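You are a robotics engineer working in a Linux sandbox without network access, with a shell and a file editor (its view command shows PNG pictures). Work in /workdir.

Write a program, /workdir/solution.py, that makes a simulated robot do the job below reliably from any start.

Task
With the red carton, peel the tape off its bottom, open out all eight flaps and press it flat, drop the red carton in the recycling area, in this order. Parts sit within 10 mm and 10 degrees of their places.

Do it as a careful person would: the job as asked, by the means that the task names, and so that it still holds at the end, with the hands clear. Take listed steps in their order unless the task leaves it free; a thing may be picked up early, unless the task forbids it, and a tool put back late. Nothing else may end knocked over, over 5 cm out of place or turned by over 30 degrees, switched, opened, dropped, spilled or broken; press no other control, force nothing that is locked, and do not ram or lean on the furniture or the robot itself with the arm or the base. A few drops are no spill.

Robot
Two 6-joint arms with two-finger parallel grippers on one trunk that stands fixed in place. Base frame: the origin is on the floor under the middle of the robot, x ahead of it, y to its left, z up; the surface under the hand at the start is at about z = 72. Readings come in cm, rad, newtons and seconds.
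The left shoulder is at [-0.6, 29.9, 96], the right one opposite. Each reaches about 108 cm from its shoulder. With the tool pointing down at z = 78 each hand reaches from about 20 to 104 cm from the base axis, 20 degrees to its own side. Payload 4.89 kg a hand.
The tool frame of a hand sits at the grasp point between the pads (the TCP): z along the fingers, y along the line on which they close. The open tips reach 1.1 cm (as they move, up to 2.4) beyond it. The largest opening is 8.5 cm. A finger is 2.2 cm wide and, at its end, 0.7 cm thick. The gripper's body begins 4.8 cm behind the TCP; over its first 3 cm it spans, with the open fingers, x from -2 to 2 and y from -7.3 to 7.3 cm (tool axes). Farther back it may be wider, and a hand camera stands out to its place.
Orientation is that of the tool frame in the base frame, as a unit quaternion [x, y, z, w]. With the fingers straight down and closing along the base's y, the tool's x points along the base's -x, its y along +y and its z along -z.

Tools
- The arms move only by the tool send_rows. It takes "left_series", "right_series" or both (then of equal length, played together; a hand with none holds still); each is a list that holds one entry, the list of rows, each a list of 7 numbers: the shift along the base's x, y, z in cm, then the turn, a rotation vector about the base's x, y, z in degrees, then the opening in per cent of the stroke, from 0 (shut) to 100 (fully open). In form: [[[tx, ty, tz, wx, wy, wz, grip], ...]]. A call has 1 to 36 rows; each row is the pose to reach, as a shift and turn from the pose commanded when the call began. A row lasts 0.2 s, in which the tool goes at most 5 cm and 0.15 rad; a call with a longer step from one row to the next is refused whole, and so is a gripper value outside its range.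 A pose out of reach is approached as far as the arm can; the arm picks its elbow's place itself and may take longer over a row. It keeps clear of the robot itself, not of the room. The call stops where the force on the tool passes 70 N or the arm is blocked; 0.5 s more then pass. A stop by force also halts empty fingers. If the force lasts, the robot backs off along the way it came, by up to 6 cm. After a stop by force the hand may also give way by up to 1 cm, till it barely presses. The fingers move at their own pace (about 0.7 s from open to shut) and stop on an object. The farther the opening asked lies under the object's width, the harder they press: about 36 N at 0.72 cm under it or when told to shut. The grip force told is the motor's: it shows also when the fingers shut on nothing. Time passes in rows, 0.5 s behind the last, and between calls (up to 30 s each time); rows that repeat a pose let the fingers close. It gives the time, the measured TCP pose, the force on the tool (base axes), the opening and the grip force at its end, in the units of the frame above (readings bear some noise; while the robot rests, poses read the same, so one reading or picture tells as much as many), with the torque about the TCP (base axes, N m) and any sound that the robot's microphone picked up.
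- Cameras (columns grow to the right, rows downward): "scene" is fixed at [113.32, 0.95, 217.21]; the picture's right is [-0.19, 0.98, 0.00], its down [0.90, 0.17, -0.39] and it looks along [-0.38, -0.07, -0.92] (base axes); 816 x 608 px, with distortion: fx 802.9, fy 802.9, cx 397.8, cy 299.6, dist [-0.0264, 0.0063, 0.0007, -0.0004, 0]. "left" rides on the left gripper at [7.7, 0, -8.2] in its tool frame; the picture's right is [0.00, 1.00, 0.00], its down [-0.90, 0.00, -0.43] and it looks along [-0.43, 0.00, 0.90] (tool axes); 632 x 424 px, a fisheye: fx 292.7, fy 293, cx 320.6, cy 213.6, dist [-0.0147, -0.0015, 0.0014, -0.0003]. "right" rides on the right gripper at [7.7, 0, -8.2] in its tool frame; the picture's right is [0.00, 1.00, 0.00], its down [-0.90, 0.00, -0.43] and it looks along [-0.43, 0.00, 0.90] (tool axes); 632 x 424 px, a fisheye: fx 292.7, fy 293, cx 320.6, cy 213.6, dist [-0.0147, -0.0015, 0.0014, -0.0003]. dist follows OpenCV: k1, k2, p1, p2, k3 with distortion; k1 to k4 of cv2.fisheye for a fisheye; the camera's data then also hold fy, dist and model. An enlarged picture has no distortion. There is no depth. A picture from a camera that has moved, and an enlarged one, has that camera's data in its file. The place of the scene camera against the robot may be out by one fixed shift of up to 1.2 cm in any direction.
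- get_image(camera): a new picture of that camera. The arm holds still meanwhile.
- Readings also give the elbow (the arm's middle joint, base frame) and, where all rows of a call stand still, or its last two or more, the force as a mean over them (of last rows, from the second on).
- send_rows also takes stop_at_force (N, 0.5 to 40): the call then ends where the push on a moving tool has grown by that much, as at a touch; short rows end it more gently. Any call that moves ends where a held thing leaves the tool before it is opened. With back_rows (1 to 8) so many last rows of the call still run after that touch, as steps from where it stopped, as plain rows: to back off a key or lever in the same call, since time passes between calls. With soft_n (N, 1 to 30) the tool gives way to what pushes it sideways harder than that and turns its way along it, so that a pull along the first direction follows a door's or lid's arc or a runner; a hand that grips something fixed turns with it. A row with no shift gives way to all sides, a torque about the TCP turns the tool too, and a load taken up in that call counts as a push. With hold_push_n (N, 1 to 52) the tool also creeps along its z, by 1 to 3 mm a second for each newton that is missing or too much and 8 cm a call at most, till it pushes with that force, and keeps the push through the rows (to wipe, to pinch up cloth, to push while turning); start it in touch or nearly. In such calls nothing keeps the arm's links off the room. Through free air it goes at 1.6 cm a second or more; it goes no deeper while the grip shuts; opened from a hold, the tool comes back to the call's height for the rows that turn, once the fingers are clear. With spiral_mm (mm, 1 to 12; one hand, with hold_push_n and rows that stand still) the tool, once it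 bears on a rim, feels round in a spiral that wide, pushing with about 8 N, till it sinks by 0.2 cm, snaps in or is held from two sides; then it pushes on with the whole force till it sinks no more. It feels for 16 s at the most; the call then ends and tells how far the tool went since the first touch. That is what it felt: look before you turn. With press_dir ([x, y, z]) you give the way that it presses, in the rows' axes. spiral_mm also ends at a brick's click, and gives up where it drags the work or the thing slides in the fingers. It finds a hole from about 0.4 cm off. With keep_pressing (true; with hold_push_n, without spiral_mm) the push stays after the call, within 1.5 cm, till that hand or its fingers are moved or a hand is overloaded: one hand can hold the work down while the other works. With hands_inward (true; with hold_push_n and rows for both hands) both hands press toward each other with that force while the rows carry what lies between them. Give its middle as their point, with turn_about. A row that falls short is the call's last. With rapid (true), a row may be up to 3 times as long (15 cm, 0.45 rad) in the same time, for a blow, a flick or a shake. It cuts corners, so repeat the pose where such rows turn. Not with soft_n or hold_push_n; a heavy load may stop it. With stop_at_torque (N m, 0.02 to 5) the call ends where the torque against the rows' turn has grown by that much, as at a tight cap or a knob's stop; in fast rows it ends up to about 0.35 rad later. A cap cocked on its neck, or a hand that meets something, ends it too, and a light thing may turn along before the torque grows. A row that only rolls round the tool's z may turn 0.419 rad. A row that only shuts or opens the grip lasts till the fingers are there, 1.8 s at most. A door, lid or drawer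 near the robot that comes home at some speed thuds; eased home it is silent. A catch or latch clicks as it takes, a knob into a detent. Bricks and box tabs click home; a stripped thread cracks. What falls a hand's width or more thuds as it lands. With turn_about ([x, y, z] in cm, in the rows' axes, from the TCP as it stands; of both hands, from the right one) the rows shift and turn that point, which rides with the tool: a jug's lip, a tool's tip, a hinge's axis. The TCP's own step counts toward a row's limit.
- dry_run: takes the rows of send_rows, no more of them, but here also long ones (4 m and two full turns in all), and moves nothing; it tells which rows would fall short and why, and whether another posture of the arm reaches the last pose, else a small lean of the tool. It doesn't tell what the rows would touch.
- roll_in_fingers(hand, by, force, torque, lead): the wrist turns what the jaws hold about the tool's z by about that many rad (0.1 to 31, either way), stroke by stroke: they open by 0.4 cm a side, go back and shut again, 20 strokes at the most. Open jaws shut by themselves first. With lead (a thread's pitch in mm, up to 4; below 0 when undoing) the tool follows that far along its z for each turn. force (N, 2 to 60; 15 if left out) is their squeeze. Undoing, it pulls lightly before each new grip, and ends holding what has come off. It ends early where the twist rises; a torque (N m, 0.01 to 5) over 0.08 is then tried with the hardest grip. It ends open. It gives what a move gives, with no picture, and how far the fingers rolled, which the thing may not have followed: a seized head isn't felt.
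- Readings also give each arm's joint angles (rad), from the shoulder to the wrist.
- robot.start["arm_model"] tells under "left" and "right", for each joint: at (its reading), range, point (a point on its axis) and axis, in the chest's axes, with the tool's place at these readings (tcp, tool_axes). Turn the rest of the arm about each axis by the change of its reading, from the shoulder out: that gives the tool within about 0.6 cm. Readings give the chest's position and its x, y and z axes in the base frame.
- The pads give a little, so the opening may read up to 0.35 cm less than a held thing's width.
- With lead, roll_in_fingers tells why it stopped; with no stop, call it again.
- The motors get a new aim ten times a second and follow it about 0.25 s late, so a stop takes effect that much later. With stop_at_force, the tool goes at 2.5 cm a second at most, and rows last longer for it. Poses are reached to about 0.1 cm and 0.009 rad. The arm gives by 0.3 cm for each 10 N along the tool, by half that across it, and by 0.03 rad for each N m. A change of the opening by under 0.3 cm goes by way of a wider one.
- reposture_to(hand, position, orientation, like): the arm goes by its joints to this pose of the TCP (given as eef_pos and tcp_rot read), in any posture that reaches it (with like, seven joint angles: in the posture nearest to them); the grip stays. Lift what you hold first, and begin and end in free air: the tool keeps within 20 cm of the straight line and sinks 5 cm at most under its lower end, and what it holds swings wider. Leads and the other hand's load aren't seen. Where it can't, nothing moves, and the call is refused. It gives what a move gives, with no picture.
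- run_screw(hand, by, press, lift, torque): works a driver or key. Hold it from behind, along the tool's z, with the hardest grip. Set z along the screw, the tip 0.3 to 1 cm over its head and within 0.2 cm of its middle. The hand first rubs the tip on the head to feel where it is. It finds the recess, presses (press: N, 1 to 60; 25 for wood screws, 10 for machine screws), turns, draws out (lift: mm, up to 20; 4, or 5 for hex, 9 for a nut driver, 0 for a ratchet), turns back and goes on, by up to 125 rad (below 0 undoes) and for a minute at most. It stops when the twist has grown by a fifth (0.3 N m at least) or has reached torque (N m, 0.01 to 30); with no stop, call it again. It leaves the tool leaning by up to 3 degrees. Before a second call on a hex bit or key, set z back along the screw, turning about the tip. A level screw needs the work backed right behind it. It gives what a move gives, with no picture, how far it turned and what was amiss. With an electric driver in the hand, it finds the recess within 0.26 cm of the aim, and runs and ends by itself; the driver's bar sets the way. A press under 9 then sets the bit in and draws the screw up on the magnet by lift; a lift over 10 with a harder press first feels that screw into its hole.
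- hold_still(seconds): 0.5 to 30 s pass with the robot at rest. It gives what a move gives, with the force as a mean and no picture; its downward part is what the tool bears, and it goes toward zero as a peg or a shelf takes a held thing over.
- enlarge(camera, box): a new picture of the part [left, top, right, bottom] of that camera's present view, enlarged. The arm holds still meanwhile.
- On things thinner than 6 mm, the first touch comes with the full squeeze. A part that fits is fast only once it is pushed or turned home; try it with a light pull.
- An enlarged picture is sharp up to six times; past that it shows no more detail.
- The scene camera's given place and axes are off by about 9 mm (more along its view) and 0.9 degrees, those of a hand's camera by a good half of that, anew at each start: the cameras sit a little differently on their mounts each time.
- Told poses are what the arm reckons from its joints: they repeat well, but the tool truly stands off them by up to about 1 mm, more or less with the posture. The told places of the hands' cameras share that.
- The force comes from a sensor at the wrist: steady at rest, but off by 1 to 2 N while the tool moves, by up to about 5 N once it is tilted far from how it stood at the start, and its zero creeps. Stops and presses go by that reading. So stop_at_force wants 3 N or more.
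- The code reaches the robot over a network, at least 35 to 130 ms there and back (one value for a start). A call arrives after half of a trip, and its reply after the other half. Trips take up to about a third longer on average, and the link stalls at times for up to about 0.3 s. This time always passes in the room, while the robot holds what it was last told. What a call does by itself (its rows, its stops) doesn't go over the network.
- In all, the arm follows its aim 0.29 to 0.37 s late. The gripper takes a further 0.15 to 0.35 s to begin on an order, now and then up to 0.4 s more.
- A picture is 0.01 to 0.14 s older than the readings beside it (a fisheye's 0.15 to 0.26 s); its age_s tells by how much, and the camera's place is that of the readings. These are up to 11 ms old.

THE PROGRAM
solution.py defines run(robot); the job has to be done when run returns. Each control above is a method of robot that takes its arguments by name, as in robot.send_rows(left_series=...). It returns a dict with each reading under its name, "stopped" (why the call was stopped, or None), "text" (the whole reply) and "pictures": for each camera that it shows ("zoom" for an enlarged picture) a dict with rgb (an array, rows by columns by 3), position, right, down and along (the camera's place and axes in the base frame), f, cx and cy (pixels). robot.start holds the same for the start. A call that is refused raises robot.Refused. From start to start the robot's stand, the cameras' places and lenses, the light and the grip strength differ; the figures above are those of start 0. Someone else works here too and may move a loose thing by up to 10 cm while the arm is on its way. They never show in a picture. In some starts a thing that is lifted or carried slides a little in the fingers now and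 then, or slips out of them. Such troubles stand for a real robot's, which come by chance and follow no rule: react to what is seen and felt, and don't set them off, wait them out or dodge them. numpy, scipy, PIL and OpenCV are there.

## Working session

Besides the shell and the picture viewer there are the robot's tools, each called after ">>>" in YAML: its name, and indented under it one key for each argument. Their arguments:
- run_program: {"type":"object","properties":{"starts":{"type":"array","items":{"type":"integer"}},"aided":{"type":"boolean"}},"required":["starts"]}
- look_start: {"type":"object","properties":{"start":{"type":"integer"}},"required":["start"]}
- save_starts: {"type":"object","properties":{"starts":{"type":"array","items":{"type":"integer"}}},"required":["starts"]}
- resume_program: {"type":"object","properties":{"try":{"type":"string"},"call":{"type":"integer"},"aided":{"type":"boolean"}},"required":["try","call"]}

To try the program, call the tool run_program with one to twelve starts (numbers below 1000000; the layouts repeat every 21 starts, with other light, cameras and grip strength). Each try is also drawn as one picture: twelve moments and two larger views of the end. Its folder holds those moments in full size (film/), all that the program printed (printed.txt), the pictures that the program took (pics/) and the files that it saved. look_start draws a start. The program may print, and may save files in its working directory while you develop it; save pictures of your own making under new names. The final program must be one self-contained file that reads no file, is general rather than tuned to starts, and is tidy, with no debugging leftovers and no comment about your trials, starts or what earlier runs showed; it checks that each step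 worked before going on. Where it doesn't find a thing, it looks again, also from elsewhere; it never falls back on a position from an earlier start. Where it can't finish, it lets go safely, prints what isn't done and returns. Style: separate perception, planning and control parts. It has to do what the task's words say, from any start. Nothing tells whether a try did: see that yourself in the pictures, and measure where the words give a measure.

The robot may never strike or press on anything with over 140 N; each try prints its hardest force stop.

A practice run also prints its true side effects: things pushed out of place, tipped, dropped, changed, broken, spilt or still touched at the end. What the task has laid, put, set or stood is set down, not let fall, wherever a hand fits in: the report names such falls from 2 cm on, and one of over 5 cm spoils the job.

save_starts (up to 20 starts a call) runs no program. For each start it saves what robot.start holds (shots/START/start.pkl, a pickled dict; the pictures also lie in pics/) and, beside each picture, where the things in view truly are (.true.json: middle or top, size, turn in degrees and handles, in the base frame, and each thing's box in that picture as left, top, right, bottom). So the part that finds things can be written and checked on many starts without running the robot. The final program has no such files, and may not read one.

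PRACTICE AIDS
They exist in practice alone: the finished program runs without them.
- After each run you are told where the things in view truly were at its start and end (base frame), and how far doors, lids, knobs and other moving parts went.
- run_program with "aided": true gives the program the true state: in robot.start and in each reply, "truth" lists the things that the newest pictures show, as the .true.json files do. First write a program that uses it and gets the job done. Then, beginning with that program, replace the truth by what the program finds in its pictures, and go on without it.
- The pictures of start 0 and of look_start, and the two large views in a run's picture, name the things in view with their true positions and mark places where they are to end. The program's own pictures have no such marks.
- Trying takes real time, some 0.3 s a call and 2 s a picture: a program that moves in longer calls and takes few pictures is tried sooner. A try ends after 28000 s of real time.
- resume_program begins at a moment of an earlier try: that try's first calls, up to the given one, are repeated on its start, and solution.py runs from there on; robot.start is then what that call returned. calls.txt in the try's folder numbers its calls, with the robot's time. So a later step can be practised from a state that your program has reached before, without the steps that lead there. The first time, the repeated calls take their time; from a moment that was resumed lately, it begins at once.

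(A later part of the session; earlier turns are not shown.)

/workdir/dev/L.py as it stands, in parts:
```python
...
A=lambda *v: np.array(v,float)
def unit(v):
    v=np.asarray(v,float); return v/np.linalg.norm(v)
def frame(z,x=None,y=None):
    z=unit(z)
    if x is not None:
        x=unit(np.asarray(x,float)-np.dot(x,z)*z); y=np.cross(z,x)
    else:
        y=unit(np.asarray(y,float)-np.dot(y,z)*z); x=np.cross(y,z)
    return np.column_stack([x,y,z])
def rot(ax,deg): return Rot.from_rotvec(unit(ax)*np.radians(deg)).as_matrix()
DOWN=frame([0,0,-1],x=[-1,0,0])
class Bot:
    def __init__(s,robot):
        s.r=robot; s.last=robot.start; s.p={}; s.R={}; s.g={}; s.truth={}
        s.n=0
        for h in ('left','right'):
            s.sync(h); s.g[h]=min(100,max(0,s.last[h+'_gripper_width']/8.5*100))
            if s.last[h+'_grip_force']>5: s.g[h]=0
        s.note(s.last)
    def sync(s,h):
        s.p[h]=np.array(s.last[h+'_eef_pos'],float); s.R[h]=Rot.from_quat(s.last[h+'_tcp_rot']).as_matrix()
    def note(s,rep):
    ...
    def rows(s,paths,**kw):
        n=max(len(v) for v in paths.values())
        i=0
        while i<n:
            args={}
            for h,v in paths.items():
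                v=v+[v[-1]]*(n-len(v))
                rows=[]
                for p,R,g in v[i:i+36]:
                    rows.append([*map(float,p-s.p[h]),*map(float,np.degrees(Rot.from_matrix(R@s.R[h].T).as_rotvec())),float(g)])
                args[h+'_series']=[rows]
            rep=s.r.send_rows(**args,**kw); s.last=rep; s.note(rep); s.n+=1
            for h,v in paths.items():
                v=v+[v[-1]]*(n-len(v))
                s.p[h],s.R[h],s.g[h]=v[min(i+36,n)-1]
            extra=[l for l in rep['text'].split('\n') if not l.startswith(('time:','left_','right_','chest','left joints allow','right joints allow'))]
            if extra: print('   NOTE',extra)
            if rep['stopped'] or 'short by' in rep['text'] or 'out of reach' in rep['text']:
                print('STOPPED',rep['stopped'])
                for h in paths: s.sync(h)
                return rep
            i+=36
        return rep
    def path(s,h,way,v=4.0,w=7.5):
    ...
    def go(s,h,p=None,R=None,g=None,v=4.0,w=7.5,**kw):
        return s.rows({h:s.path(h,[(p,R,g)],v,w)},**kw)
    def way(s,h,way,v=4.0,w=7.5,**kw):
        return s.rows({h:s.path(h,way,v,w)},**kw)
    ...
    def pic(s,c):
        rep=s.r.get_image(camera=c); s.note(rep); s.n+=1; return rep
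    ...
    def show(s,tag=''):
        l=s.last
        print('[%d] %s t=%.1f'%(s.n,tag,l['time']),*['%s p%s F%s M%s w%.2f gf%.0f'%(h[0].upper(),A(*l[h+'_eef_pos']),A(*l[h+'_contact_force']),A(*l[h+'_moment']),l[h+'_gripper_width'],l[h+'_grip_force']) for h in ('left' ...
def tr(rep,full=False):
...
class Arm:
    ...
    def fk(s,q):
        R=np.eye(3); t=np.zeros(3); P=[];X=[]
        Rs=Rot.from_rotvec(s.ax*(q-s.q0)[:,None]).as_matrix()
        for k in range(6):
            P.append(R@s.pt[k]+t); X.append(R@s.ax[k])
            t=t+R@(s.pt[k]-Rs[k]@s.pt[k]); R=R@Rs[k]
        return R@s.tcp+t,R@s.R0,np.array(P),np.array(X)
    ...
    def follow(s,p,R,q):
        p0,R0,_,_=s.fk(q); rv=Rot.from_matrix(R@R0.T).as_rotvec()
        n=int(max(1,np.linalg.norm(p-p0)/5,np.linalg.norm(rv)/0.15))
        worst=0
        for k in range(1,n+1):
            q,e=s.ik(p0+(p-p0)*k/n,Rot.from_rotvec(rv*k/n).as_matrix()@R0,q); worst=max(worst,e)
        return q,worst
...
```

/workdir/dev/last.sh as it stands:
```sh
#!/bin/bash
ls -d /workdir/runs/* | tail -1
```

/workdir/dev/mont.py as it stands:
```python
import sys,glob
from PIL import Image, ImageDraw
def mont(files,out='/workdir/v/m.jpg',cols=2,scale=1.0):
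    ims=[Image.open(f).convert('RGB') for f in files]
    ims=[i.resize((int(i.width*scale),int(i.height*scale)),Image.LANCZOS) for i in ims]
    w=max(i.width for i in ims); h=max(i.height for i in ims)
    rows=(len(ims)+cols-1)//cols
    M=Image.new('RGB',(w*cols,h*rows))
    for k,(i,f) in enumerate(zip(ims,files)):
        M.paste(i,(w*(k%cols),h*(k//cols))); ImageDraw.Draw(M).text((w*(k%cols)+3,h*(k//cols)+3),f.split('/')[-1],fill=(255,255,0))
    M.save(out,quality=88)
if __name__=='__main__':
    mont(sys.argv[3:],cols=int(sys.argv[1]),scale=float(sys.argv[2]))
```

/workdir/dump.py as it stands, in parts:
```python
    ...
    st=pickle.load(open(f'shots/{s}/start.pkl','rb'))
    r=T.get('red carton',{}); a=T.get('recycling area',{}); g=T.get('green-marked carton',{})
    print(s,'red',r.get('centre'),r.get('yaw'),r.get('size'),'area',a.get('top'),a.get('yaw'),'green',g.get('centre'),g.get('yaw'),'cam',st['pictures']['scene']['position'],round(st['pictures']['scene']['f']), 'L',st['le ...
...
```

View /workdir/v/m.jpg

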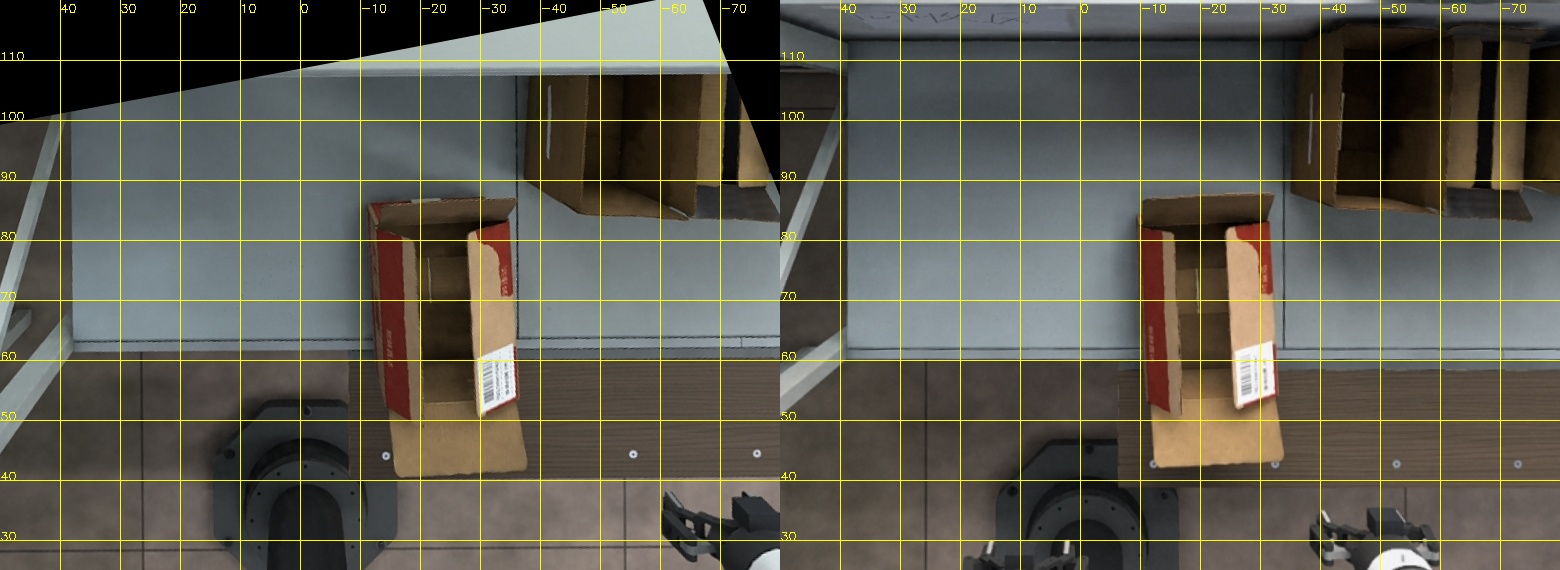

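```bash
cd /workdir/dev && cat > fake.py <<'E'
from L import *
def seg_d(a,b,c,d):
    t=np.linspace(0,1,12)[:,None]; P=a+(b-a)*t; v=d-c
    s=np.clip((P-c)@v/max(v@v,1e-9),0,1)[:,None]
    return np.linalg.norm(P-c-s*v,axis=1).min()
def caps(arm,q):
    p,R,P,X=arm.fk(q); z=R[:,2]; y=R[:,1]; x=R[:,0]; C=p-24.2*z
    o=unit(P[4]-P[3]); e=unit(C-P[4])
    return {'upper':(P[1],P[2]+13.1*o,5.5),'elbow':(P[2]+2*o,P[2]+14*o,6),'fore':(P[2],P[3],4.2),'w1':(P[3]-2*o,P[4],4.5),'w2':(P[4]-e,C,4.5),
      'w3':(C-2*z,p-11*z,4.3),'body':(p-7*z-4.3*y,p-7*z+4.3*y,2.2),'fing':(p-5*z,p+1.3*z,1.1),'cam':(p+7.7*x-8.2*z,p+8.7*x-10.5*z,2.3)}
class Refused(Exception): pass
class Fake:
    Refused=Refused
    def __init__(s,start,verbose=True):
        s.start=pickle.load(open(f'/workdir/shots/{start}/start.pkl','rb')); s.verbose=verbose
        T={}
        for c in ['scene','left','right']:
            for t in json.load(open(f'/workdir/shots/{start}/pics/000_{c}.true.json'))['things']: T[t['name']]=t
        s.start['truth']=list(T.values()); s.off=A(*T['recycling area']['top'])-A(88.5,12,72)
        s.arm={h:Arm(s.start['arm_model'][h]) for h in('left','right')}; s.q={h:s.arm[h].q0.copy() for h in s.arm}
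        s.cmd={h:(A(*s.start[h+'_eef_pos']),Rot.from_quat(s.start[h+'_tcp_rot']).as_matrix()) for h in s.arm}; s.t=0; s.n=0; s.g={h:100 for h in s.arm}
    def rep(s):
        r=dict(s.start); r['text']=''; r['time']=s.t; r['truth']=None
        for h in s.arm:
            p,R,_,_=s.arm[h].fk(s.q[h]); r[h+'_eef_pos']=list(p); r[h+'_tcp_rot']=list(Rot.from_matrix(R).as_quat()); r[h+'_gripper_width']=s.g[h]*0.085
            r[h+'_joint angles']=list(np.insert(s.q[h],2,0))
        return r
    def clear(s):
        K={h:caps(s.arm[h],s.q[h]) for h in s.arm}; o=s.off; out={}
        out['arms']=min((seg_d(a[0],a[1],b[0],b[1])-a[2]-b[2],i+'/'+j) for i,a in K['left'].items() for j,b in K['right'].items())
        out['pole']=min((seg_d(a[0],a[1],A(62,40,0)+o,A(62,40,250)+o)-a[2]-2.5,i) for i,a in K['left'].items())
        for h in K:
            out[h[0]+'tab']=min([(min(a[0][2],a[1][2])-a[2]-72,i) for i,a in K[h].items() if i!='fing' and max(a[0][0],a[1][0])+a[2]>40+o[0]]+[(99,'')])
            out[h[0]+'self']=min((seg_d(K[h][i][0],K[h][i][1],K[h][j][0],K[h][j][1])-K[h][i][2]-K[h][j][2],i+'/'+j) for i in('fore','upper') for j in('w3','body','cam'))
            lo,hi=A(86,-120,72)+o,A(113,-36,100)+o
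            out[h[0]+'box']=min((min(np.linalg.norm(P-np.clip(P,lo,hi)) for P in np.linspace(a[0],a[1],5))-a[2],i) for i,a in K[h].items())
        return out
    def send_rows(s,left_series=None,right_series=None,**kw):
        S={h:v[0] for h,v in(('left',left_series),('right',right_series)) if v}; s.n+=1
        n=len(next(iter(S.values()))); worst={}; err={h:0 for h in S}; dq={h:0 for h in S}; sing={h:9 for h in S}; new={}
        for k in range(n):
            for h in S:
                r=np.array(S[h][k]); p=s.cmd[h][0]+r[:3]; R=Rot.from_rotvec(np.radians(r[3:6])).as_matrix()@s.cmd[h][1]
                q,e=s.arm[h].follow(p,R,s.q[h]); dq[h]=max(dq[h],np.abs(q-s.q[h]).max()); s.q[h]=q; err[h]=max(err[h],e); new[h]=(p,R); s.g[h]=r[6]
                sing[h]=min(sing[h],abs(np.sin(q[4])))
            if k%2==0 or k==n-1:
                for a,v in s.clear().items(): worst[a]=min(worst.get(a,(999,'')),v)
        s.cmd.update(new); s.t+=0.2*n+0.6
        bad=any(e>2e-3 for e in err.values()) or any(v[0]<3 for v in worst.values()) or any(v>0.4 for v in dq.values()) or any(v<0.25 for v in sing.values())
        if s.verbose or bad:
            print('  !!' if bad else '    ','call',s.n,*['%s q%s err%.3f dq%.2f s%.2f'%(h[0],np.round(np.degrees(s.q[h])).astype(int),err[h],dq[h],sing[h]) for h in S],*['%s=%.0f(%s)'%(a,*v) for a,v in worst.items() if v[0]<6])
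        return s.rep()
    def get_image(s,**k): return s.rep()
    enlarge=get_image; hold_still=get_image
if __name__=='__main__':
    import sys
    ns={}; exec(open('/workdir/solution.py').read(),ns); ns['Bot'].show=lambda s,tag='':print(tag) if tag else None
    for st in sys.argv[1:]: print('START',st); ns['run'](Fake(int(st)))
E
cat > e5.py <<'E'
def pinch_wall(b,O,Rc):
    W=lambda u,v,w: O+Rc@A(u,v,w)
    R=Rc@frame([0,0,-1],x=[0,-1,0])
    def tcp(a):
        a=np.radians(a)
        if a>0: v,w=-9.65+9.5*np.sin(a),17.4+9.5*np.cos(a)-2.5
        else: v,w=-9.65+7*np.sin(a),17.4+7*np.cos(a)
        return W(13,v+1.1+0.15,w+2.4)
    b.way('right',[(W(13,0,40),R,0),(tcp(65)+A(0,0,8),None,None)])
    b.way('right',[(tcp(a),None,None) for a in np.linspace(65,-110,15)])
    b.way('right',[(W(13,-13,28),None,None),(None,Rc@DOWN,100),(W(13,-12.5,13.5),None,None)])
    b.way('right',[(W(13,-9.65-max(0.55,g*0.085/2-0.7),13.5),None,g) for g in (90,80,70,60,50,40,30,20,10,0,0,0,0)]); b.show('pinched')
def run(robot):
    b=Bot(robot)
    c=b.truth['red carton']; Rc=rot([0,0,1],2.8); O=A(*c['centre'][:2],72)
    b.go('left',[45,15,118])
    pinch_wall(b,O,Rc)
    gp,gR=Rc.T@(b.p['right']-O),Rc.T@b.R['right']
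    def carton(mid,tau):
        Rc=rot([1,0,0],tau)@rot([0,0,1],90); return mid-Rc@A(13.25,0,8.5),Rc
    def rh(C): return C[0]+C[1]@gp,C[1]@gR,0
    def lh(C,uw,phi,g):
        f=np.radians(phi); return C[0]+C[1]@A(uw[0],0,uw[1]),C[1]@frame([-np.sin(f),0,-np.cos(f)],x=[0,1,0]),g
    b.go('right',b.p['right']+A(0,0,5))
    mid=A(58,-24,91)
    C=carton(mid,40)
    b.way('right',[rh(carton(mid-A(0,0,4),0)),rh(C)]); b.show('present'); tr(b.pic('scene'),True)
    phi=50; f=np.radians(phi); d=A(-np.sin(f),-np.cos(f)); n=A(np.cos(f),-np.sin(f))
    def tcp(w,gap,g):  # wall-side finger's back corner at (wall+gap,w)
        return A(26.65+gap,w)+n*(0.7+g*0.085/2)-d*2.3
    g=30
    b.go('left',*lh(C,tcp(8.5,0.1,g)-d*12,phi,g)); b.pic('left')
    b.go('left',*lh(C,tcp(8.5,1.0,g),phi,g)); b.pic('left')
    b.go('left',*lh(C,tcp(8.5,0.05,g),phi,g)); b.show('at wall'); tr(b.pic('left'))
    b.go('left',*lh(C,tcp(5.6,0.05,g),phi,g),v=0.5); b.show('under'); tr(b.pic('left'))
    b.way('left',[lh(C,tcp(5.6,0.05,k),phi,k) for k in (25,20,15,10,5,0,0,0,0)]); b.show('pinch'); tr(b.pic('left'))
    hinge=A(26.7,4.5); t0=tcp(5.6,0.05,0); L0=np.linalg.norm(t0-hinge); print('L0',L0)
    def peel(s,ang):
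        front=A(26.7,4.5-s) if s<4.5 else A(26.7-(s-4.5),0)
        a=np.radians(ang); return front+(L0+s)*A(np.sin(a),np.cos(a))
    S=[0,0,1,2,3,4,4.5,4.5,4.5]+list(np.arange(6,36,2.0))
    An=[50,90,95,100,105,110,120,150,170]+[180]*15
    for k,(s,a) in enumerate(zip(S,An)):
        phi=min(a,130); C=carton(mid,40+(phi-50)/80*25)
        b.rows({'left':b.path('left',[lh(C,peel(s,a),phi,0)],v=1.5),'right':b.path('right',[rh(C)])}); b.show('s=%.1f'%s)
        if k%3==0: tr(b.pic('scene'))
    b.pic('left'); tr(b.pic('scene'),True)
E
cat lib0.py e5.py > ../solution.py; python3 fake.py 0
```

```text
START 0
     call 1 l q[18 -5 89 84 90 18] err0.000 dq0.07 s1.00
   NOTE ['']
     call 2 r q[  7  28  74 102  90 -86] err0.000 dq0.10 s1.00
   NOTE ['']
     call 3 r q[ -6  30  89 119  90 -99] err0.000 dq0.09 s1.00
   NOTE ['']
     call 4 r q[ -4  33  91 124  90  -6] err0.000 dq0.13 s1.00
   NOTE ['']
     call 5 r q[ -2  34  90 124  90  -4] err0.000 dq0.01 s1.00
   NOTE ['']
pinched
     call 6 r q[ -2  30  87 117  90  -4] err0.000 dq0.05 s1.00
   NOTE ['']
     call 7 r q[ -13   24   97  109   51 -107] err0.000 dq0.12 s0.78
   NOTE ['']
present
     call 8 l q[31 28 58 91 81 31] err0.000 dq0.11 s0.99
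   NOTE ['']
     call 9 l q[ 32  30  71 107  82  32] err0.000 dq0.09 s0.99
   NOTE ['']
     call 10 l q[ 33  31  71 107  82  33] err0.000 dq0.02 s0.99
   NOTE ['']
at wall
     call 11 l q[ 31  30  76 111  81  32] err0.000 dq0.01 s0.99
   NOTE ['']
under
     call 12 l q[ 32  31  74 110  82  33] err0.000 dq0.01 s0.99
   NOTE ['']
pinch
L0 3.0104479504902026
     call 13 l q[ 32  31  74 110  82  32] err0.000 dq0.00 s0.99 r q[ -13   24   97  109   51 -107] err0.000 dq0.00 s0.78
   NOTE ['']
s=0.0
     call 14 l q[ 24  25  90 133  56  30] err0.000 dq0.11 s0.83 r q[ -17   27   97  103   41 -117] err0.000 dq0.09 s0.65
   NOTE ['']
s=0.0
     call 15 l q[ 22  24  93 135  53  28] err0.000 dq0.06 s0.79 r q[ -18   27   97  101   40 -119] err0.000 dq0.03 s0.64
   NOTE ['']
s=1.0
     call 16 l q[ 20  22  96 137  49  27] err0.000 dq0.03 s0.75 r q[ -18   28   97  100   38 -120] err0.000 dq0.03 s0.62
   NOTE ['']
s=2.0
     call 17 l q[ 17  21  99 139  45  25] err0.000 dq0.03 s0.71 r q[ -18   28   97   99   37 -122] err0.000 dq0.03 s0.60
   NOTE ['']
s=3.0
     call 18 l q[ 15  20 102 140  41  23] err0.000 dq0.03 s0.66 r q[ -19   29   97   97   36 -123] err0.000 dq0.03 s0.59
   NOTE ['']
s=4.0
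     call 19 l q[ 12  21 105 146  34  23] err0.000 dq0.12 s0.56 r q[ -20   30   96   94   34 -127] err0.000 dq0.06 s0.56 pole=5(w1)
   NOTE ['']
s=4.5
     call 20 l q[ 10  25 109 156  27  24] err0.000 dq0.09 s0.45 r q[ -20   31   96   90   32 -131] err0.000 dq0.07 s0.53 pole=5(w1)
   NOTE ['']
s=4.5
     call 21 l q[ 11  28 110 160  27  24] err0.000 dq0.04 s0.45 r q[ -20   31   96   90   32 -131] err0.000 dq0.00 s0.53 pole=5(w1)
   NOTE ['']
s=4.5
     call 22 l q[ 10  32 111 164  27  23] err0.000 dq0.02 s0.45 r q[ -20   31   96   90   32 -131] err0.000 dq0.00 s0.53 pole=5(w1)
   NOTE ['']
s=6.0
     call 23 l q[  9  34 112 166  27  21] err0.000 dq0.02 s0.45 r q[ -20   31   96   90   32 -131] err0.000 dq0.00 s0.53 pole=5(w1)
   NOTE ['']
s=8.0
     call 24 l q[  8  36 113 167  26  19] err0.000 dq0.02 s0.44 r q[ -20   31   96   90   32 -131] err0.000 dq0.00 s0.53 pole=5(w1)
   NOTE ['']
s=10.0
     call 25 l q[  7  39 114 169  26  17] err0.000 dq0.02 s0.44 r q[ -20   31   96   90   32 -131] err0.000 dq0.00 s0.53 pole=5(w1)
   NOTE ['']
s=12.0
     call 26 l q[  6  42 114 170  26  15] err0.000 dq0.02 s0.43 r q[ -20   31   96   90   32 -131] err0.000 dq0.00 s0.53 pole=5(w1)
   NOTE ['']
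s=14.0
     call 27 l q[  5  45 115 171  26  12] err0.000 dq0.03 s0.43 r q[ -20   31   96   90   32 -131] err0.000 dq0.00 s0.53 pole=5(w1)
   NOTE ['']
s=16.0
     call 28 l q[  4  48 115 172  25  10] err0.000 dq0.03 s0.43 r q[ -20   31   96   90   32 -131] err0.000 dq0.00 s0.53 pole=6(w1) ltab=3(body)
   NOTE ['']
s=18.0
  !! call 29 l q[  3  51 114 172  25   8] err0.000 dq0.03 s0.43 r q[ -20   31   96   90   32 -131] err0.000 dq0.00 s0.53 pole=6(w1) ltab=1(body)
   NOTE ['']
s=20.0
  !! call 30 l q[  2  54 114 173  25   5] err0.000 dq0.03 s0.42 r q[ -20   31   96   90   32 -131] err0.000 dq0.00 s0.53 pole=5(w3) ltab=-2(body)
   NOTE ['']
s=22.0
  !! call 31 l q[  1  57 113 173  25   3] err0.000 dq0.03 s0.42 r q[ -20   31   96   90   32 -131] err0.000 dq0.00 s0.53 pole=5(w3) ltab=-5(body)
   NOTE ['']
s=24.0
  !! call 32 l q[  0  61 112 173  25   0] err0.000 dq0.03 s0.42 r q[ -20   31   96   90   32 -131] err0.000 dq0.00 s0.53 pole=4(w3) ltab=-7(body)
   NOTE ['']
s=26.0
  !! call 33 l q[ -1  64 111 173  25  -2] err0.000 dq0.03 s0.42 r q[ -20   31   96   90   32 -131] err0.000 dq0.00 s0.53 pole=3(w3) ltab=-10(body)
   NOTE ['']
s=28.0
  !! call 34 l q[ -2  67 109 172  25  -5] err0.000 dq0.03 s0.42 r q[ -20   31   96   90   32 -131] err0.000 dq0.00 s0.53 pole=2(w3) ltab=-13(body)
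   NOTE ['']
s=30.0
  !! call 35 l q[ -3  70 108 171  25  -7] err0.000 dq0.03 s0.42 r q[ -20   31   96   90   32 -131] err0.000 dq0.00 s0.53 pole=1(w3) ltab=-15(body)
   NOTE ['']
s=32.0
  !! call 36 l q[ -4  73 106 170  25 -10] err0.000 dq0.03 s0.43 r q[ -20   31   96   90   32 -131] err0.000 dq0.00 s0.53 pole=0(w3) ltab=-18(body)
   NOTE ['']
s=34.0
```

```bash
cd /workdir/dev && sed -i "s/if not l.startswith((/if l and not l.startswith((/" lib0.py && cat lib0.py kin.py cam.py > L.py && python3 - <<'E'
s=open('e5.py').read()
s=s.replace("C=carton(mid,40+(phi-50)/80*25)","C=carton(mid+A(0,-0.35*s,0.65*s),40+(phi-50)/80*25)")
open('e5.py','w').write(s)
E
cat lib0.py e5.py > ../solution.py; python3 fake.py 0 | grep -v "^s=" | tail -4
```

```text
     call 33 l q[ 10  45 112 176  27  22] err0.000 dq0.03 s0.45 r q[ -28   25   74   54   37 -142] err0.000 dq0.04 s0.60 pole=5(w1)
     call 34 l q[  9  46 112 177  27  21] err0.000 dq0.03 s0.45 r q[ -29   25   72   51   38 -143] err0.000 dq0.04 s0.61 pole=5(w1)
     call 35 l q[  9  48 112 178  26  20] err0.000 dq0.03 s0.45 r q[ -29   25   70   48   38 -143] err0.000 dq0.04 s0.61 pole=5(w1) ltab=6(body)
     call 36 l q[  9  50 111 179  26  20] err0.000 dq0.03 s0.44 r q[ -30   25   68   46   38 -144] err0.000 dq0.05 s0.62 pole=5(w1) ltab=4(body)
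```

>>> run_program:
  starts: [0]
  aided: true

```text
start 0: the program ran to its end; ended at 59 s after 52 calls; force stops 0; side effects: red box right is still touched; red box top right is still touched; red box top front is still touched; picture: runs/008_start0/film.png
truly, at the start (base frame, cm): red carton middle [59.0, -21.0, 80.8], turned -87.0 degrees; recycling area top [88.5, 12.0, 72.0], turned -90.0 degrees; red carton top right flap middle [72.5, -26.3, 92.4], turned to 51.2 degrees (shut 90.0, open 0.0); red carton top front flap middle [55.2, -21.2, 91.9], turned to -53.3 degrees (shut 90.0, open 0.0); green-marked carton top front flap middle [88.3, -43.9, 95.6], turned to -1.0 degrees (shut 90.0, open 0.0); red carton top left flap middle [71.9, -12.9, 93.7], turned to 27.4 degrees (shut 90.0, open 0.0); red carton side panel middle [72.7, -30.0, 80.8], turned to -0.0 degrees (shut 0.0, open 88.0); foil-lined carton top front flap middle [88.4, -60.5, 90.6], turned to -35.0 degrees (shut 90.0, open 0.0); green-marked carton middle [88.3, -43.9, 82.2], turned -93.0 degrees
truly, at the end (base frame, cm): red carton middle [58.0, -48.2, 104.8], turned -1.0 degrees; recycling area top [88.5, 12.0, 72.0], turned -90.0 degrees; red carton top right flap middle [68.7, -37.2, 113.0], turned to -170.0 degrees (shut 90.0, open 0.0); red carton side panel middle [67.8, -35.8, 109.3], turned to -0.0 degrees (shut 0.0, open 88.0); red carton bottom right flap middle [63.0, -32.8, 101.2], turned to 89.7 degrees (shut 90.0, open 0.0); red carton top front flap middle [58.0, -52.3, 107.9], turned to -144.8 degrees (shut 90.0, open 0.0); red carton top left flap middle [51.0, -40.1, 121.4], turned to 30.2 degrees (shut 90.0, open 0.0); red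 carton tape length middle [58.1, -36.3, 99.7], turned to -0.1 degrees (shut 0.0, open 165.0); red carton tape length middle [58.1, -32.7, 101.1], turned to 0.1 degrees (shut 0.0, open 165.0); red carton bottom front flap middle [58.0, -40.8, 98.7], turned to 89.7 degrees (shut 90.0, open 0.0); red carton tape length middle [58.1, -39.9, 98.4], turned to 0.1 degrees (shut 0.0, open 165.0); red carton tape length middle [58.2, -29.1, 102.4], turned to -0.1 degrees (shut 0.0, open 165.0); red carton end panel middle [58.3, -23.3, 113.9], turned to 0.0 degrees (shut 0.0, open 88.0); red carton tape length middle [58.0, -43.5, 97.1], turned to -0.1 degrees (shut 0.0, open 165.0); red carton far side panel middle [48.5, -35.6, 109.5], turned to -0.0 degrees (shut 0.0, open 88.0); red carton top back flap middle [58.4, -25.5, 126.5], turned to -28.1 degrees (shut 90.0, open 0.0)
truly, parts that move: red carton top right flap turns from 90 (shut) to 0 (open) degrees: 51.2 at the start, -170 to 51.2 on the way, -170 at the end; red carton top front flap turns from 90 (shut) to 0 (open) degrees: -53.3 at the start, -144.8 to -53.3 on the way, -144.8 at the end; green-marked carton top front flap turns from 90 (shut) to 0 (open) degrees: -1 at the start, -1 to -1 on the way, -1 at the end; red carton top left flap turns from 90 (shut) to 0 (open) degrees: 27.4 at the start, 27.4 to 30.2 on the way, 30.2 at the end; red carton side panel turns from 0 (shut) to 88 (open) degrees: -0 at the start, -0 to -0 on the way, -0 at the end; foil-lined carton top front flap turns from 90 (shut) to 0 (open) degrees: -35 at the start, -35 to -35 on the way, -35 at the end; red carton top back flap turns from 90 (shut) to 0 (open) degrees: -28.7 at the start, -29.4 to -26.5 on the way, -28.1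 at the end; red carton far side panel turns from 0 (shut) to 88 (open) degrees: 0 at the start, 0 to 0 on the way, -0 at the end
 -48.1, 104.7], 'now': -0.0, 'shut_open': [0.0, 88.0]}
    {'name': 'red carton bottom right flap', 'centre': [63.0, -32.8, 101.2], 'handles': [[59.4, -32.7, 101.2]], 'moves': 'turns', 'axis': [0.01, 0.94, 0.35], 'pivot': [67.8, -32.8, 101.2], 'now': 89.7, 'shut_open': [90.0, 0.0]}
    {'name': 'red carton top front flap', 'centre': [58.0, -52.3, 107.9], 'handles': [[58.0, -53.2, 104.5]], 'moves': 'turns', 'axis': [-1.0, 0.01, 0.01], 'pivot': [58.1, -51.0, 112.5], 'now': -144.8, 'shut_open': [90.0, 0.0]}
    {'name': 'red carton top left flap', 'centre': [51.0, -40.1, 121.4], 'handles': [[52.8, -41.2, 124.3]], 'moves': 'turns', 'axis': [0.01, 0.94, 0.35], 'pivot': [48.6, -38.6, 117.6], 'now': 30.2, 'shut_open': [90.0, 0.0]}
    {'name': 'red carton tape length', 'centre': [58.1, -36.3, 99.7], 'moves': 'turns', 'axis': [1.0, -0.01, -0.01], 'pivot': [58.1, -34.5, 100.4], 'now': -0.1, 'shut_open': [0.0, 165.0]}
    {'name': 'red carton tape length', 'centre': [58.1, -32.7, 101.1], 'moves': 'turns', 'axis': [1.0, -0.01, -0.01], 'pivot': [58.2, -30.9, 101.7], 'now': 0.1, 'shut_open': [0.0, 165.0]}
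    {'name': 'red carton bottom front flap', 'centre': [58.0, -40.8, 98.7], 'handles': [[58.1, -37.4, 99.9]], 'moves': 'turns', 'axis': [1.0, -0.01, -0.01], 'pivot': [58.0, -45.3, 97.0], 'now': 89.7, 'shut_open': [90.0, 0.0]}
    {'name': 'red carton tape length', 'centre': [58.0, -39.9, 98.4], 'moves': 'turns', 'axis': [1.0, -0.01, -0.01], 'pivot': [58.1, -38.1, 99.1], 'now': 0.1, 'shut_open': [0.0, 165.0]}
    {'name': 'red carton tape length', 'centre': [58.2, -29.1, 102.4], 'moves': 'turns', 'axis': [1.0, -0.01, -0.01], 'pivot': [58.2, -27.3, 103.1], 'now': -0.1, 'shut_open': [0.0, 165.0]}
    {'name': 'red carton end panel', 'centre': [58.3, -23.3, 113.9], 'moves': 'turns', 'axis': [0.01, -0.35, 0.94], 'pivot': [67.8, -23.5, 113.8], 'now': 0.0, 'shut_open': [0.0, 88.0]}
    {'name': 'red carton tape length', 'centre': [58.0, -43.5, 97.1], 'moves': 'turns', 'axis': [1.0, -0.01, -0.01], 'pivot': [58.0, -41.7, 97.7], 'now': -0.1, 'shut_open': [0.0, 165.0]}
    {'name': 'red carton far side panel', 'centre': [48.5, -35.6, 109.5], 'moves': 'turns', 'axis': [0.01, -0.35, 0.94], 'pivot': [48.5, -47.9, 104.9], 'now': -0.0, 'shut_open': [0.0, 88.0]}
    {'name': 'red carton top back flap', 'centre': [58.4, -25.5, 126.5], 'handles': [[58.5, -25.0, 130.0]], 'moves': 'turns', 'axis': [1.0, -0.01, -0.01], 'pivot': [58.4, -26.2, 121.7], 'now': -28.1, 'shut_open': [90.0, 0.0]}
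```

```bash
cd $(/workdir/dev/last.sh); grep -v "^    {" printed.txt | sed -e 's/top_[a-z]*=[-0-9]* *//g' | cut -c1-230; ls pics/*.png | tr '\n' ' '
```

```text
[5] pinched t=18.1 L p[ 44.98  14.99 117.99] F[-0.3 -0.6  0.5] M[ 0.08 -0.05  0.  ] w8.53 gf0 R p[ 72.48 -30.53  85.51] F[ 0.2 -0.2  0. ] M[-0.02  0.02 -0.02] w1.35 gf32
[7] present t=23.5 L p[ 44.99  14.98 117.99] F[0.  0.1 1.1] M[0.   0.   0.02] w8.53 gf0 R p[ 68.19 -27.45  94.64] F[-1.5 -1.4 -3.6] M[ 0.22 -0.34 -0.15] w1.35 gf32
[13] at wall t=28.2 L p[ 58.04 -11.32 101.57] F[0.2 0.4 1.2] M[0.   0.02 0.02] w2.52 gf0 R p[ 68.22 -27.4   94.67] F[-1.3 -2.1 -2.9] M[ 0.23 -0.33 -0.12] w1.35 gf32
     bottom_front=90 bottom_left=90 end_panel=0 far_side_panel=-0 red carton c[58.1, -34.4, 82.6] yaw0.0 tilt40 red carton tape c[58.1, -11.5, 97.6] yaw-2.0 tilt40 side_panel=-0 tape_length=24 
[15] under t=30.2 L p[58.03 -9.46 99.34] F[-0.6  0.3  0.3] M[-0.02 -0.12  0.03] w2.52 gf0 R p[ 68.22 -27.4   94.67] F[-1.2 -1.7 -3.3] M[ 0.24 -0.34 -0.12] w1.35 gf32
     bottom_front=90 bottom_left=90 end_panel=0 far_side_panel=-0 red carton c[58.1, -34.4, 82.6] yaw0.0 tilt40 red carton tape c[58.1, -11.0, 97.6] yaw-3.0 tilt17 side_panel=-0 tape_length=47 
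[17] pinch t=32.8 L p[ 57.98 -10.7   99.55] F[-1.6  3.3  0.4] M[-0.03 -0.03  0.  ] w0.05 gf27 R p[ 68.22 -27.46  94.68] F[-0.1 -4.1 -3. ] M[ 0.22 -0.33 -0.06] w1.35 gf32
     bottom_front=90 bottom_left=90 end_panel=0 far_side_panel=-0 red carton c[58.1, -34.5, 82.6] yaw0.0 tilt40 red carton tape c[58.1, -11.1, 97.6] yaw-3.0 tilt14 side_panel=-0 tape_length=50 
L0 3.0104479504902026
[19] s=0.0 t=33.8 L p[ 57.97 -10.61  99.52] F[-0.6  0.4  0. ] M[ 0.02 -0.04  0.  ] w0.05 gf28 R p[ 68.21 -27.38  94.68] F[-0.7 -1.7 -3. ] M[ 0.16 -0.32 -0.08] w1.35 gf32
     bottom_front=90 bottom_left=90 end_panel=0 far_side_panel=-0 red carton c[58.1, -34.4, 82.6] yaw0.0 tilt40 side_panel=-0 tape_length=50 
[21] s=0.0 t=35.4 L p[ 57.98 -10.74 101.54] F[-1.8  3.2 -0.6] M[0.21 0.01 0.03] w0.05 gf27 R p[ 68.26 -28.2   93.89] F[-0.4 -5.1 -1.4] M[ 0.64 -0.23 -0.09] w1.35 gf32
[22] s=1.0 t=36.3 L p[ 58.04 -10.25 102.44] F[  5.3 -14.4  -4.8] M[-0.08  0.   -0.19] w0.05 gf28 R p[ 68.08 -28.02  94.53] F[-6.9 12.7  3.1] M[ 0.37 -0.23 -0.47] w1.35 gf32
[23] s=2.0 t=37.3 L p[ 58.04  -9.2  103.47] F[  6.  -15.2  -4.6] M[-0.19 -0.07 -0.3 ] w0.05 gf27 R p[ 68.08 -28.39  95.01] F[-7.4 14.4  2.1] M[ 0.11 -0.26 -0.46] w1.35 gf33
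     bottom_front=90 bottom_right=88 end_panel=-0 far_side_panel=0 red carton c[57.8, -32.2, 81.7] yaw-1.0 tilt53 red carton tape c[58.1, -10.6, 102.1] yaw-4.0 tilt22 side_panel=0 tape_length=82 
[25] s=3.0 t=38.6 L p[ 57.95  -7.88 104.38] F[  4.6 -12.5  -4. ] M[-0.06 -0.18 -0.09] w0.05 gf28 R p[ 68.09 -28.92  95.5 ] F[-6.4 10.9  1.3] M[ 0.27 -0.19 -0.34] w1.35 gf32
[26] s=4.0 t=39.7 L p[ 57.96  -6.48 105.2 ] F[ 4.8 -9.9 -3.6] M[ 0.05 -0.11 -0.03] w0.05 gf28 R p[ 68.11 -29.37  96.03] F[-6.7  9.2  1. ] M[ 0.46 -0.25 -0.16] w1.35 gf32
[27] s=4.5 t=40.6 L p[ 58.02  -5.64 105.63] F[ 4.6 -9.8 -4.4] M[ 0.09 -0.05  0.01] w0.05 gf27 R p[ 68.16 -29.73  96.13] F[-6.3  8.3  1.7] M[ 0.4  -0.28 -0.21] w1.35 gf31
     bottom_front=90 bottom_left=88 bottom_right=88 end_panel=-0 far_side_panel=0 red carton c[57.9, -32.8, 82.8] yaw0.0 tilt56 red carton tape c[58.1, -7.4, 104.6] yaw-3.0 tilt34 side_panel=0 tape_length=-12 tape_length=33 
[29] s=4.5 t=41.8 L p[ 57.98  -4.84 103.26] F[ 2.4 -4.5  1.1] M[ 0.26 -0.12  0.05] w0.05 gf28 R p[ 68.19 -29.99  95.82] F[-3.8  3.3 -2.2] M[ 0.03 -0.34 -0.11] w1.35 gf32
[30] s=4.5 t=42.9 L p[ 57.99  -4.82 100.66] F[-0.1  3.8  2.8] M[ 0.22 -0.09  0.06] w0.05 gf27 R p[ 68.27 -30.33  95.79] F[-1.3 -4.7 -4.8] M[-0.02 -0.4  -0.14] w1.35 gf31
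[31] s=6.0 t=44.0 L p[58.02 -4.9  98.53] F[-0.3  7.   7.2] M[ 0.23 -0.25  0.18] w0.05 gf27 R p[ 68.26 -31.03  96.69] F[-0.2 -8.1 -8.8] M[-0.99 -0.61 -0.27] w1.35 gf32
     bottom_front=90 bottom_left=89 end_panel=0 far_side_panel=-0 red carton c[58.2, -37.8, 85.4] yaw0.0 tilt36 red carton tape c[58.2, -6.7, 97.7] yaw-2.0 tilt42 side_panel=-0 tape_length=-10 tape_length=22 
[33] s=8.0 t=45.0 L p[57.9  -4.64 96.92] F[-0.9  6.2 -0.4] M[ 0.31  0.1  -0.13] w0.05 gf27 R p[ 68.33 -31.77  98.24] F[ 0.4 -7.1 -1.8] M[ 0.54 -0.28  0.05] w1.35 gf32
[34] s=10.0 t=45.9 L p[57.97 -4.79 95.78] F[ 1.8 -3.3  4.9] M[ 0.08 -0.08  0.1 ] w0.05 gf28 R p[ 68.12 -31.93  99.31] F[-4.3  2.8 -6.3] M[-0.29 -0.64 -0.32] w1.35 gf32
[35] s=12.0 t=46.9 L p[58.01 -4.91 94.8 ] F[  8.3 -18.2  14.7] M[-0.33 -0.11  0.33] w0.08 gf28 R p[ 67.92 -32.1  100.23] F[ -9.4  17.4 -16.6] M[-1.57 -1.14 -0.56] w1.43 gf33
     bottom_front=90 bottom_left=87 bottom_right=87 end_panel=-0 far_side_panel=-0 red carton c[58.2, -39.0, 88.8] yaw-1.0 tilt34 red carton tape c[58.2, -6.7, 94.0] yaw-1.0 tilt45 side_panel=0 tape_length=-54 tape_length=65 
[37] s=14.0 t=48.5 L p[58.01 -4.77 93.41] F[  8.6 -21.9  14.7] M[-0.28  0.02  0.25] w0.08 gf28 R p[ 67.87 -32.59 101.47] F[-10.4  20.6 -15.3] M[-0.66 -0.96 -0.57] w1.20 gf36
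[38] s=16.0 t=49.6 L p[58.05 -4.82 92.14] F[ 12.6 -32.3  18.2] M[-0.45  0.14  0.32] w0.31 gf31 R p[ 67.75 -32.82 102.61] F[-13.5  31.2 -19.7] M[ 0.04 -0.79 -0.52] w1.04 gf36
   NOTE ['stopped in row 1 (left hand): the held thing left the tool; the commanded pose is now the measured one']
STOPPED stopped in row 1 (left hand): the held thing left the tool; the commanded pose is now the measured one
[39] s=18.0 t=50.8 L p[58.03 -3.44 90.22] F[0.3 1.1 0.9] M[ 0.15 -0.08 -0.04] w0.00 gf28 R p[ 68.21 -34.95 104.53] F[-2.2 -2.1 -3.5] M[ 0.2  -0.32 -0.3 ] w0.99 gf36
     bottom_back=90 bottom_front=90 bottom_right=90 end_panel=0 far_side_panel=-0 red carton c[58.2, -42.7, 94.2] yaw0.0 tilt20 red carton tape c[58.5, -11.4, 92.5] yaw2.0 tilt151 side_panel=-0 tape_length=0 tape_length=120 tape_l
[41] s=20.0 t=51.8 L p[58.02 -3.35 88.88] F[0.2 0.7 1.6] M[ 0.28 -0.09 -0.04] w0.00 gf29 R p[ 68.16 -35.64 105.91] F[-1.9 -2.7 -3.7] M[ 0.26 -0.31 -0.27] w0.99 gf35
[42] s=22.0 t=52.7 L p[57.96 -3.05 87.54] F[0.5 1.5 1.5] M[ 0.21 -0.06 -0.07] w0.00 gf29 R p[ 68.15 -36.34 107.21] F[-1.8 -1.8 -3.5] M[ 0.18 -0.3  -0.22] w0.99 gf36
[43] s=24.0 t=53.6 L p[57.99 -2.78 86.15] F[-0.5  1.4  2.2] M[ 0.3  -0.13  0.06] w0.00 gf29 R p[ 68.14 -37.   108.52] F[-1.5 -2.  -3.4] M[ 0.16 -0.29 -0.2 ] w0.99 gf36
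     bottom_back=90 bottom_front=90 bottom_right=90 end_panel=0 far_side_panel=-0 red carton c[58.0, -44.6, 98.2] yaw-1.0 tilt20 red carton tape c[58.3, -13.3, 96.7] yaw2.0 tilt151 side_panel=-0 tape_length=0 tape_length=120 tape_
[45] s=26.0 t=54.7 L p[57.93 -2.52 84.76] F[-0.2  1.6  2.1] M[ 0.29 -0.11  0.01] w0.00 gf29 R p[ 68.15 -37.74 109.81] F[-1.7 -2.2 -4.2] M[ 0.31 -0.28 -0.22] w0.99 gf36
[46] s=28.0 t=55.6 L p[58.   -2.27 83.5 ] F[0.  0.8 1.9] M[ 0.32 -0.09 -0.01] w0.00 gf29 R p[ 68.14 -38.39 111.16] F[-1.9 -2.3 -3.5] M[ 0.21 -0.31 -0.24] w0.99 gf36
[47] s=30.0 t=56.5 L p[57.94 -1.99 82.1 ] F[0.  1.3 2.5] M[ 0.37 -0.09 -0.01] w0.00 gf29 R p[ 68.13 -39.15 112.4 ] F[-1.8 -2.2 -3.7] M[ 0.23 -0.31 -0.22] w0.99 gf36
     bottom_back=90 bottom_front=90 bottom_left=90 end_panel=0 far_side_panel=-0 red carton c[58.0, -46.8, 102.2] yaw-1.0 tilt20 red carton tape c[58.3, -15.4, 100.6] yaw2.0 tilt151 side_panel=-0 tape_length=120 tape_length=43 
[49] s=32.0 t=57.5 L p[58.   -1.66 80.69] F[0.  2.  1.8] M[ 0.22 -0.1   0.  ] w0.00 gf29 R p[ 68.15 -39.79 113.72] F[-1.6 -2.1 -3.8] M[ 0.25 -0.29 -0.22] w0.99 gf35
[50] s=34.0 t=58.4 L p[57.95 -1.46 79.38] F[0.1 1.6 1. ] M[ 0.14 -0.1  -0.02] w0.00 gf29 R p[ 68.19 -40.51 115.03] F[-1.8 -2.4 -3.3] M[ 0.18 -0.31 -0.25] w0.99 gf36
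pics/000_left.png pics/000_right.png pics/000_scene.png pics/011_scene.png pics/013_left.png pics/015_left.png pics/017_left.png pics/020_left.png pics/022_left.png pics/024_scene.png pics/028_scene.png pics/032_scene.png pics/036_scene.png pics/040_scene.png pics/044_scene.png pics/048_scene.png pics/052_scene.png pics/055_left.png pics/056_scene.png 
```

```bash
cd $(/workdir/dev/last.sh); grep "^     [a-z]" printed.txt | sed -e 's/.*side_panel=-*0//' | tail -9; cd pics; python3 /workdir/dev/mont.py 3 0.8 015_left.png 020_left.png 022_left.png 028_scene.png 040_scene.png 055_left.png
```

```text
 tape_length=50 top_back=-29 top_front=-55 top_left=28 top_right=-170
 tape_length=50 top_back=-29 top_front=-55 top_left=28 top_right=-170
 tape_length=82 top_back=-29 top_front=-56 top_left=28 top_right=-170
 tape_length=-12 tape_length=33 top_back=-29 top_front=-56 top_left=28 top_right=-170
 tape_length=-10 tape_length=22 top_back=-29 top_front=-56 top_left=28 top_right=-170
 tape_length=-54 tape_length=65 top_back=-29 top_front=-56 top_left=28 top_right=-170
 tape_length=0 tape_length=120 tape_length=43 top_back=-28 top_front=-145 top_left=30 top_right=-170
 tape_length=0 tape_length=120 tape_length=43 top_back=-28 top_front=-145 top_left=30 top_right=-170
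 tape_length=120 tape_length=43 top_back=-28 top_front=-145 top_left=30 top_right=-170
```

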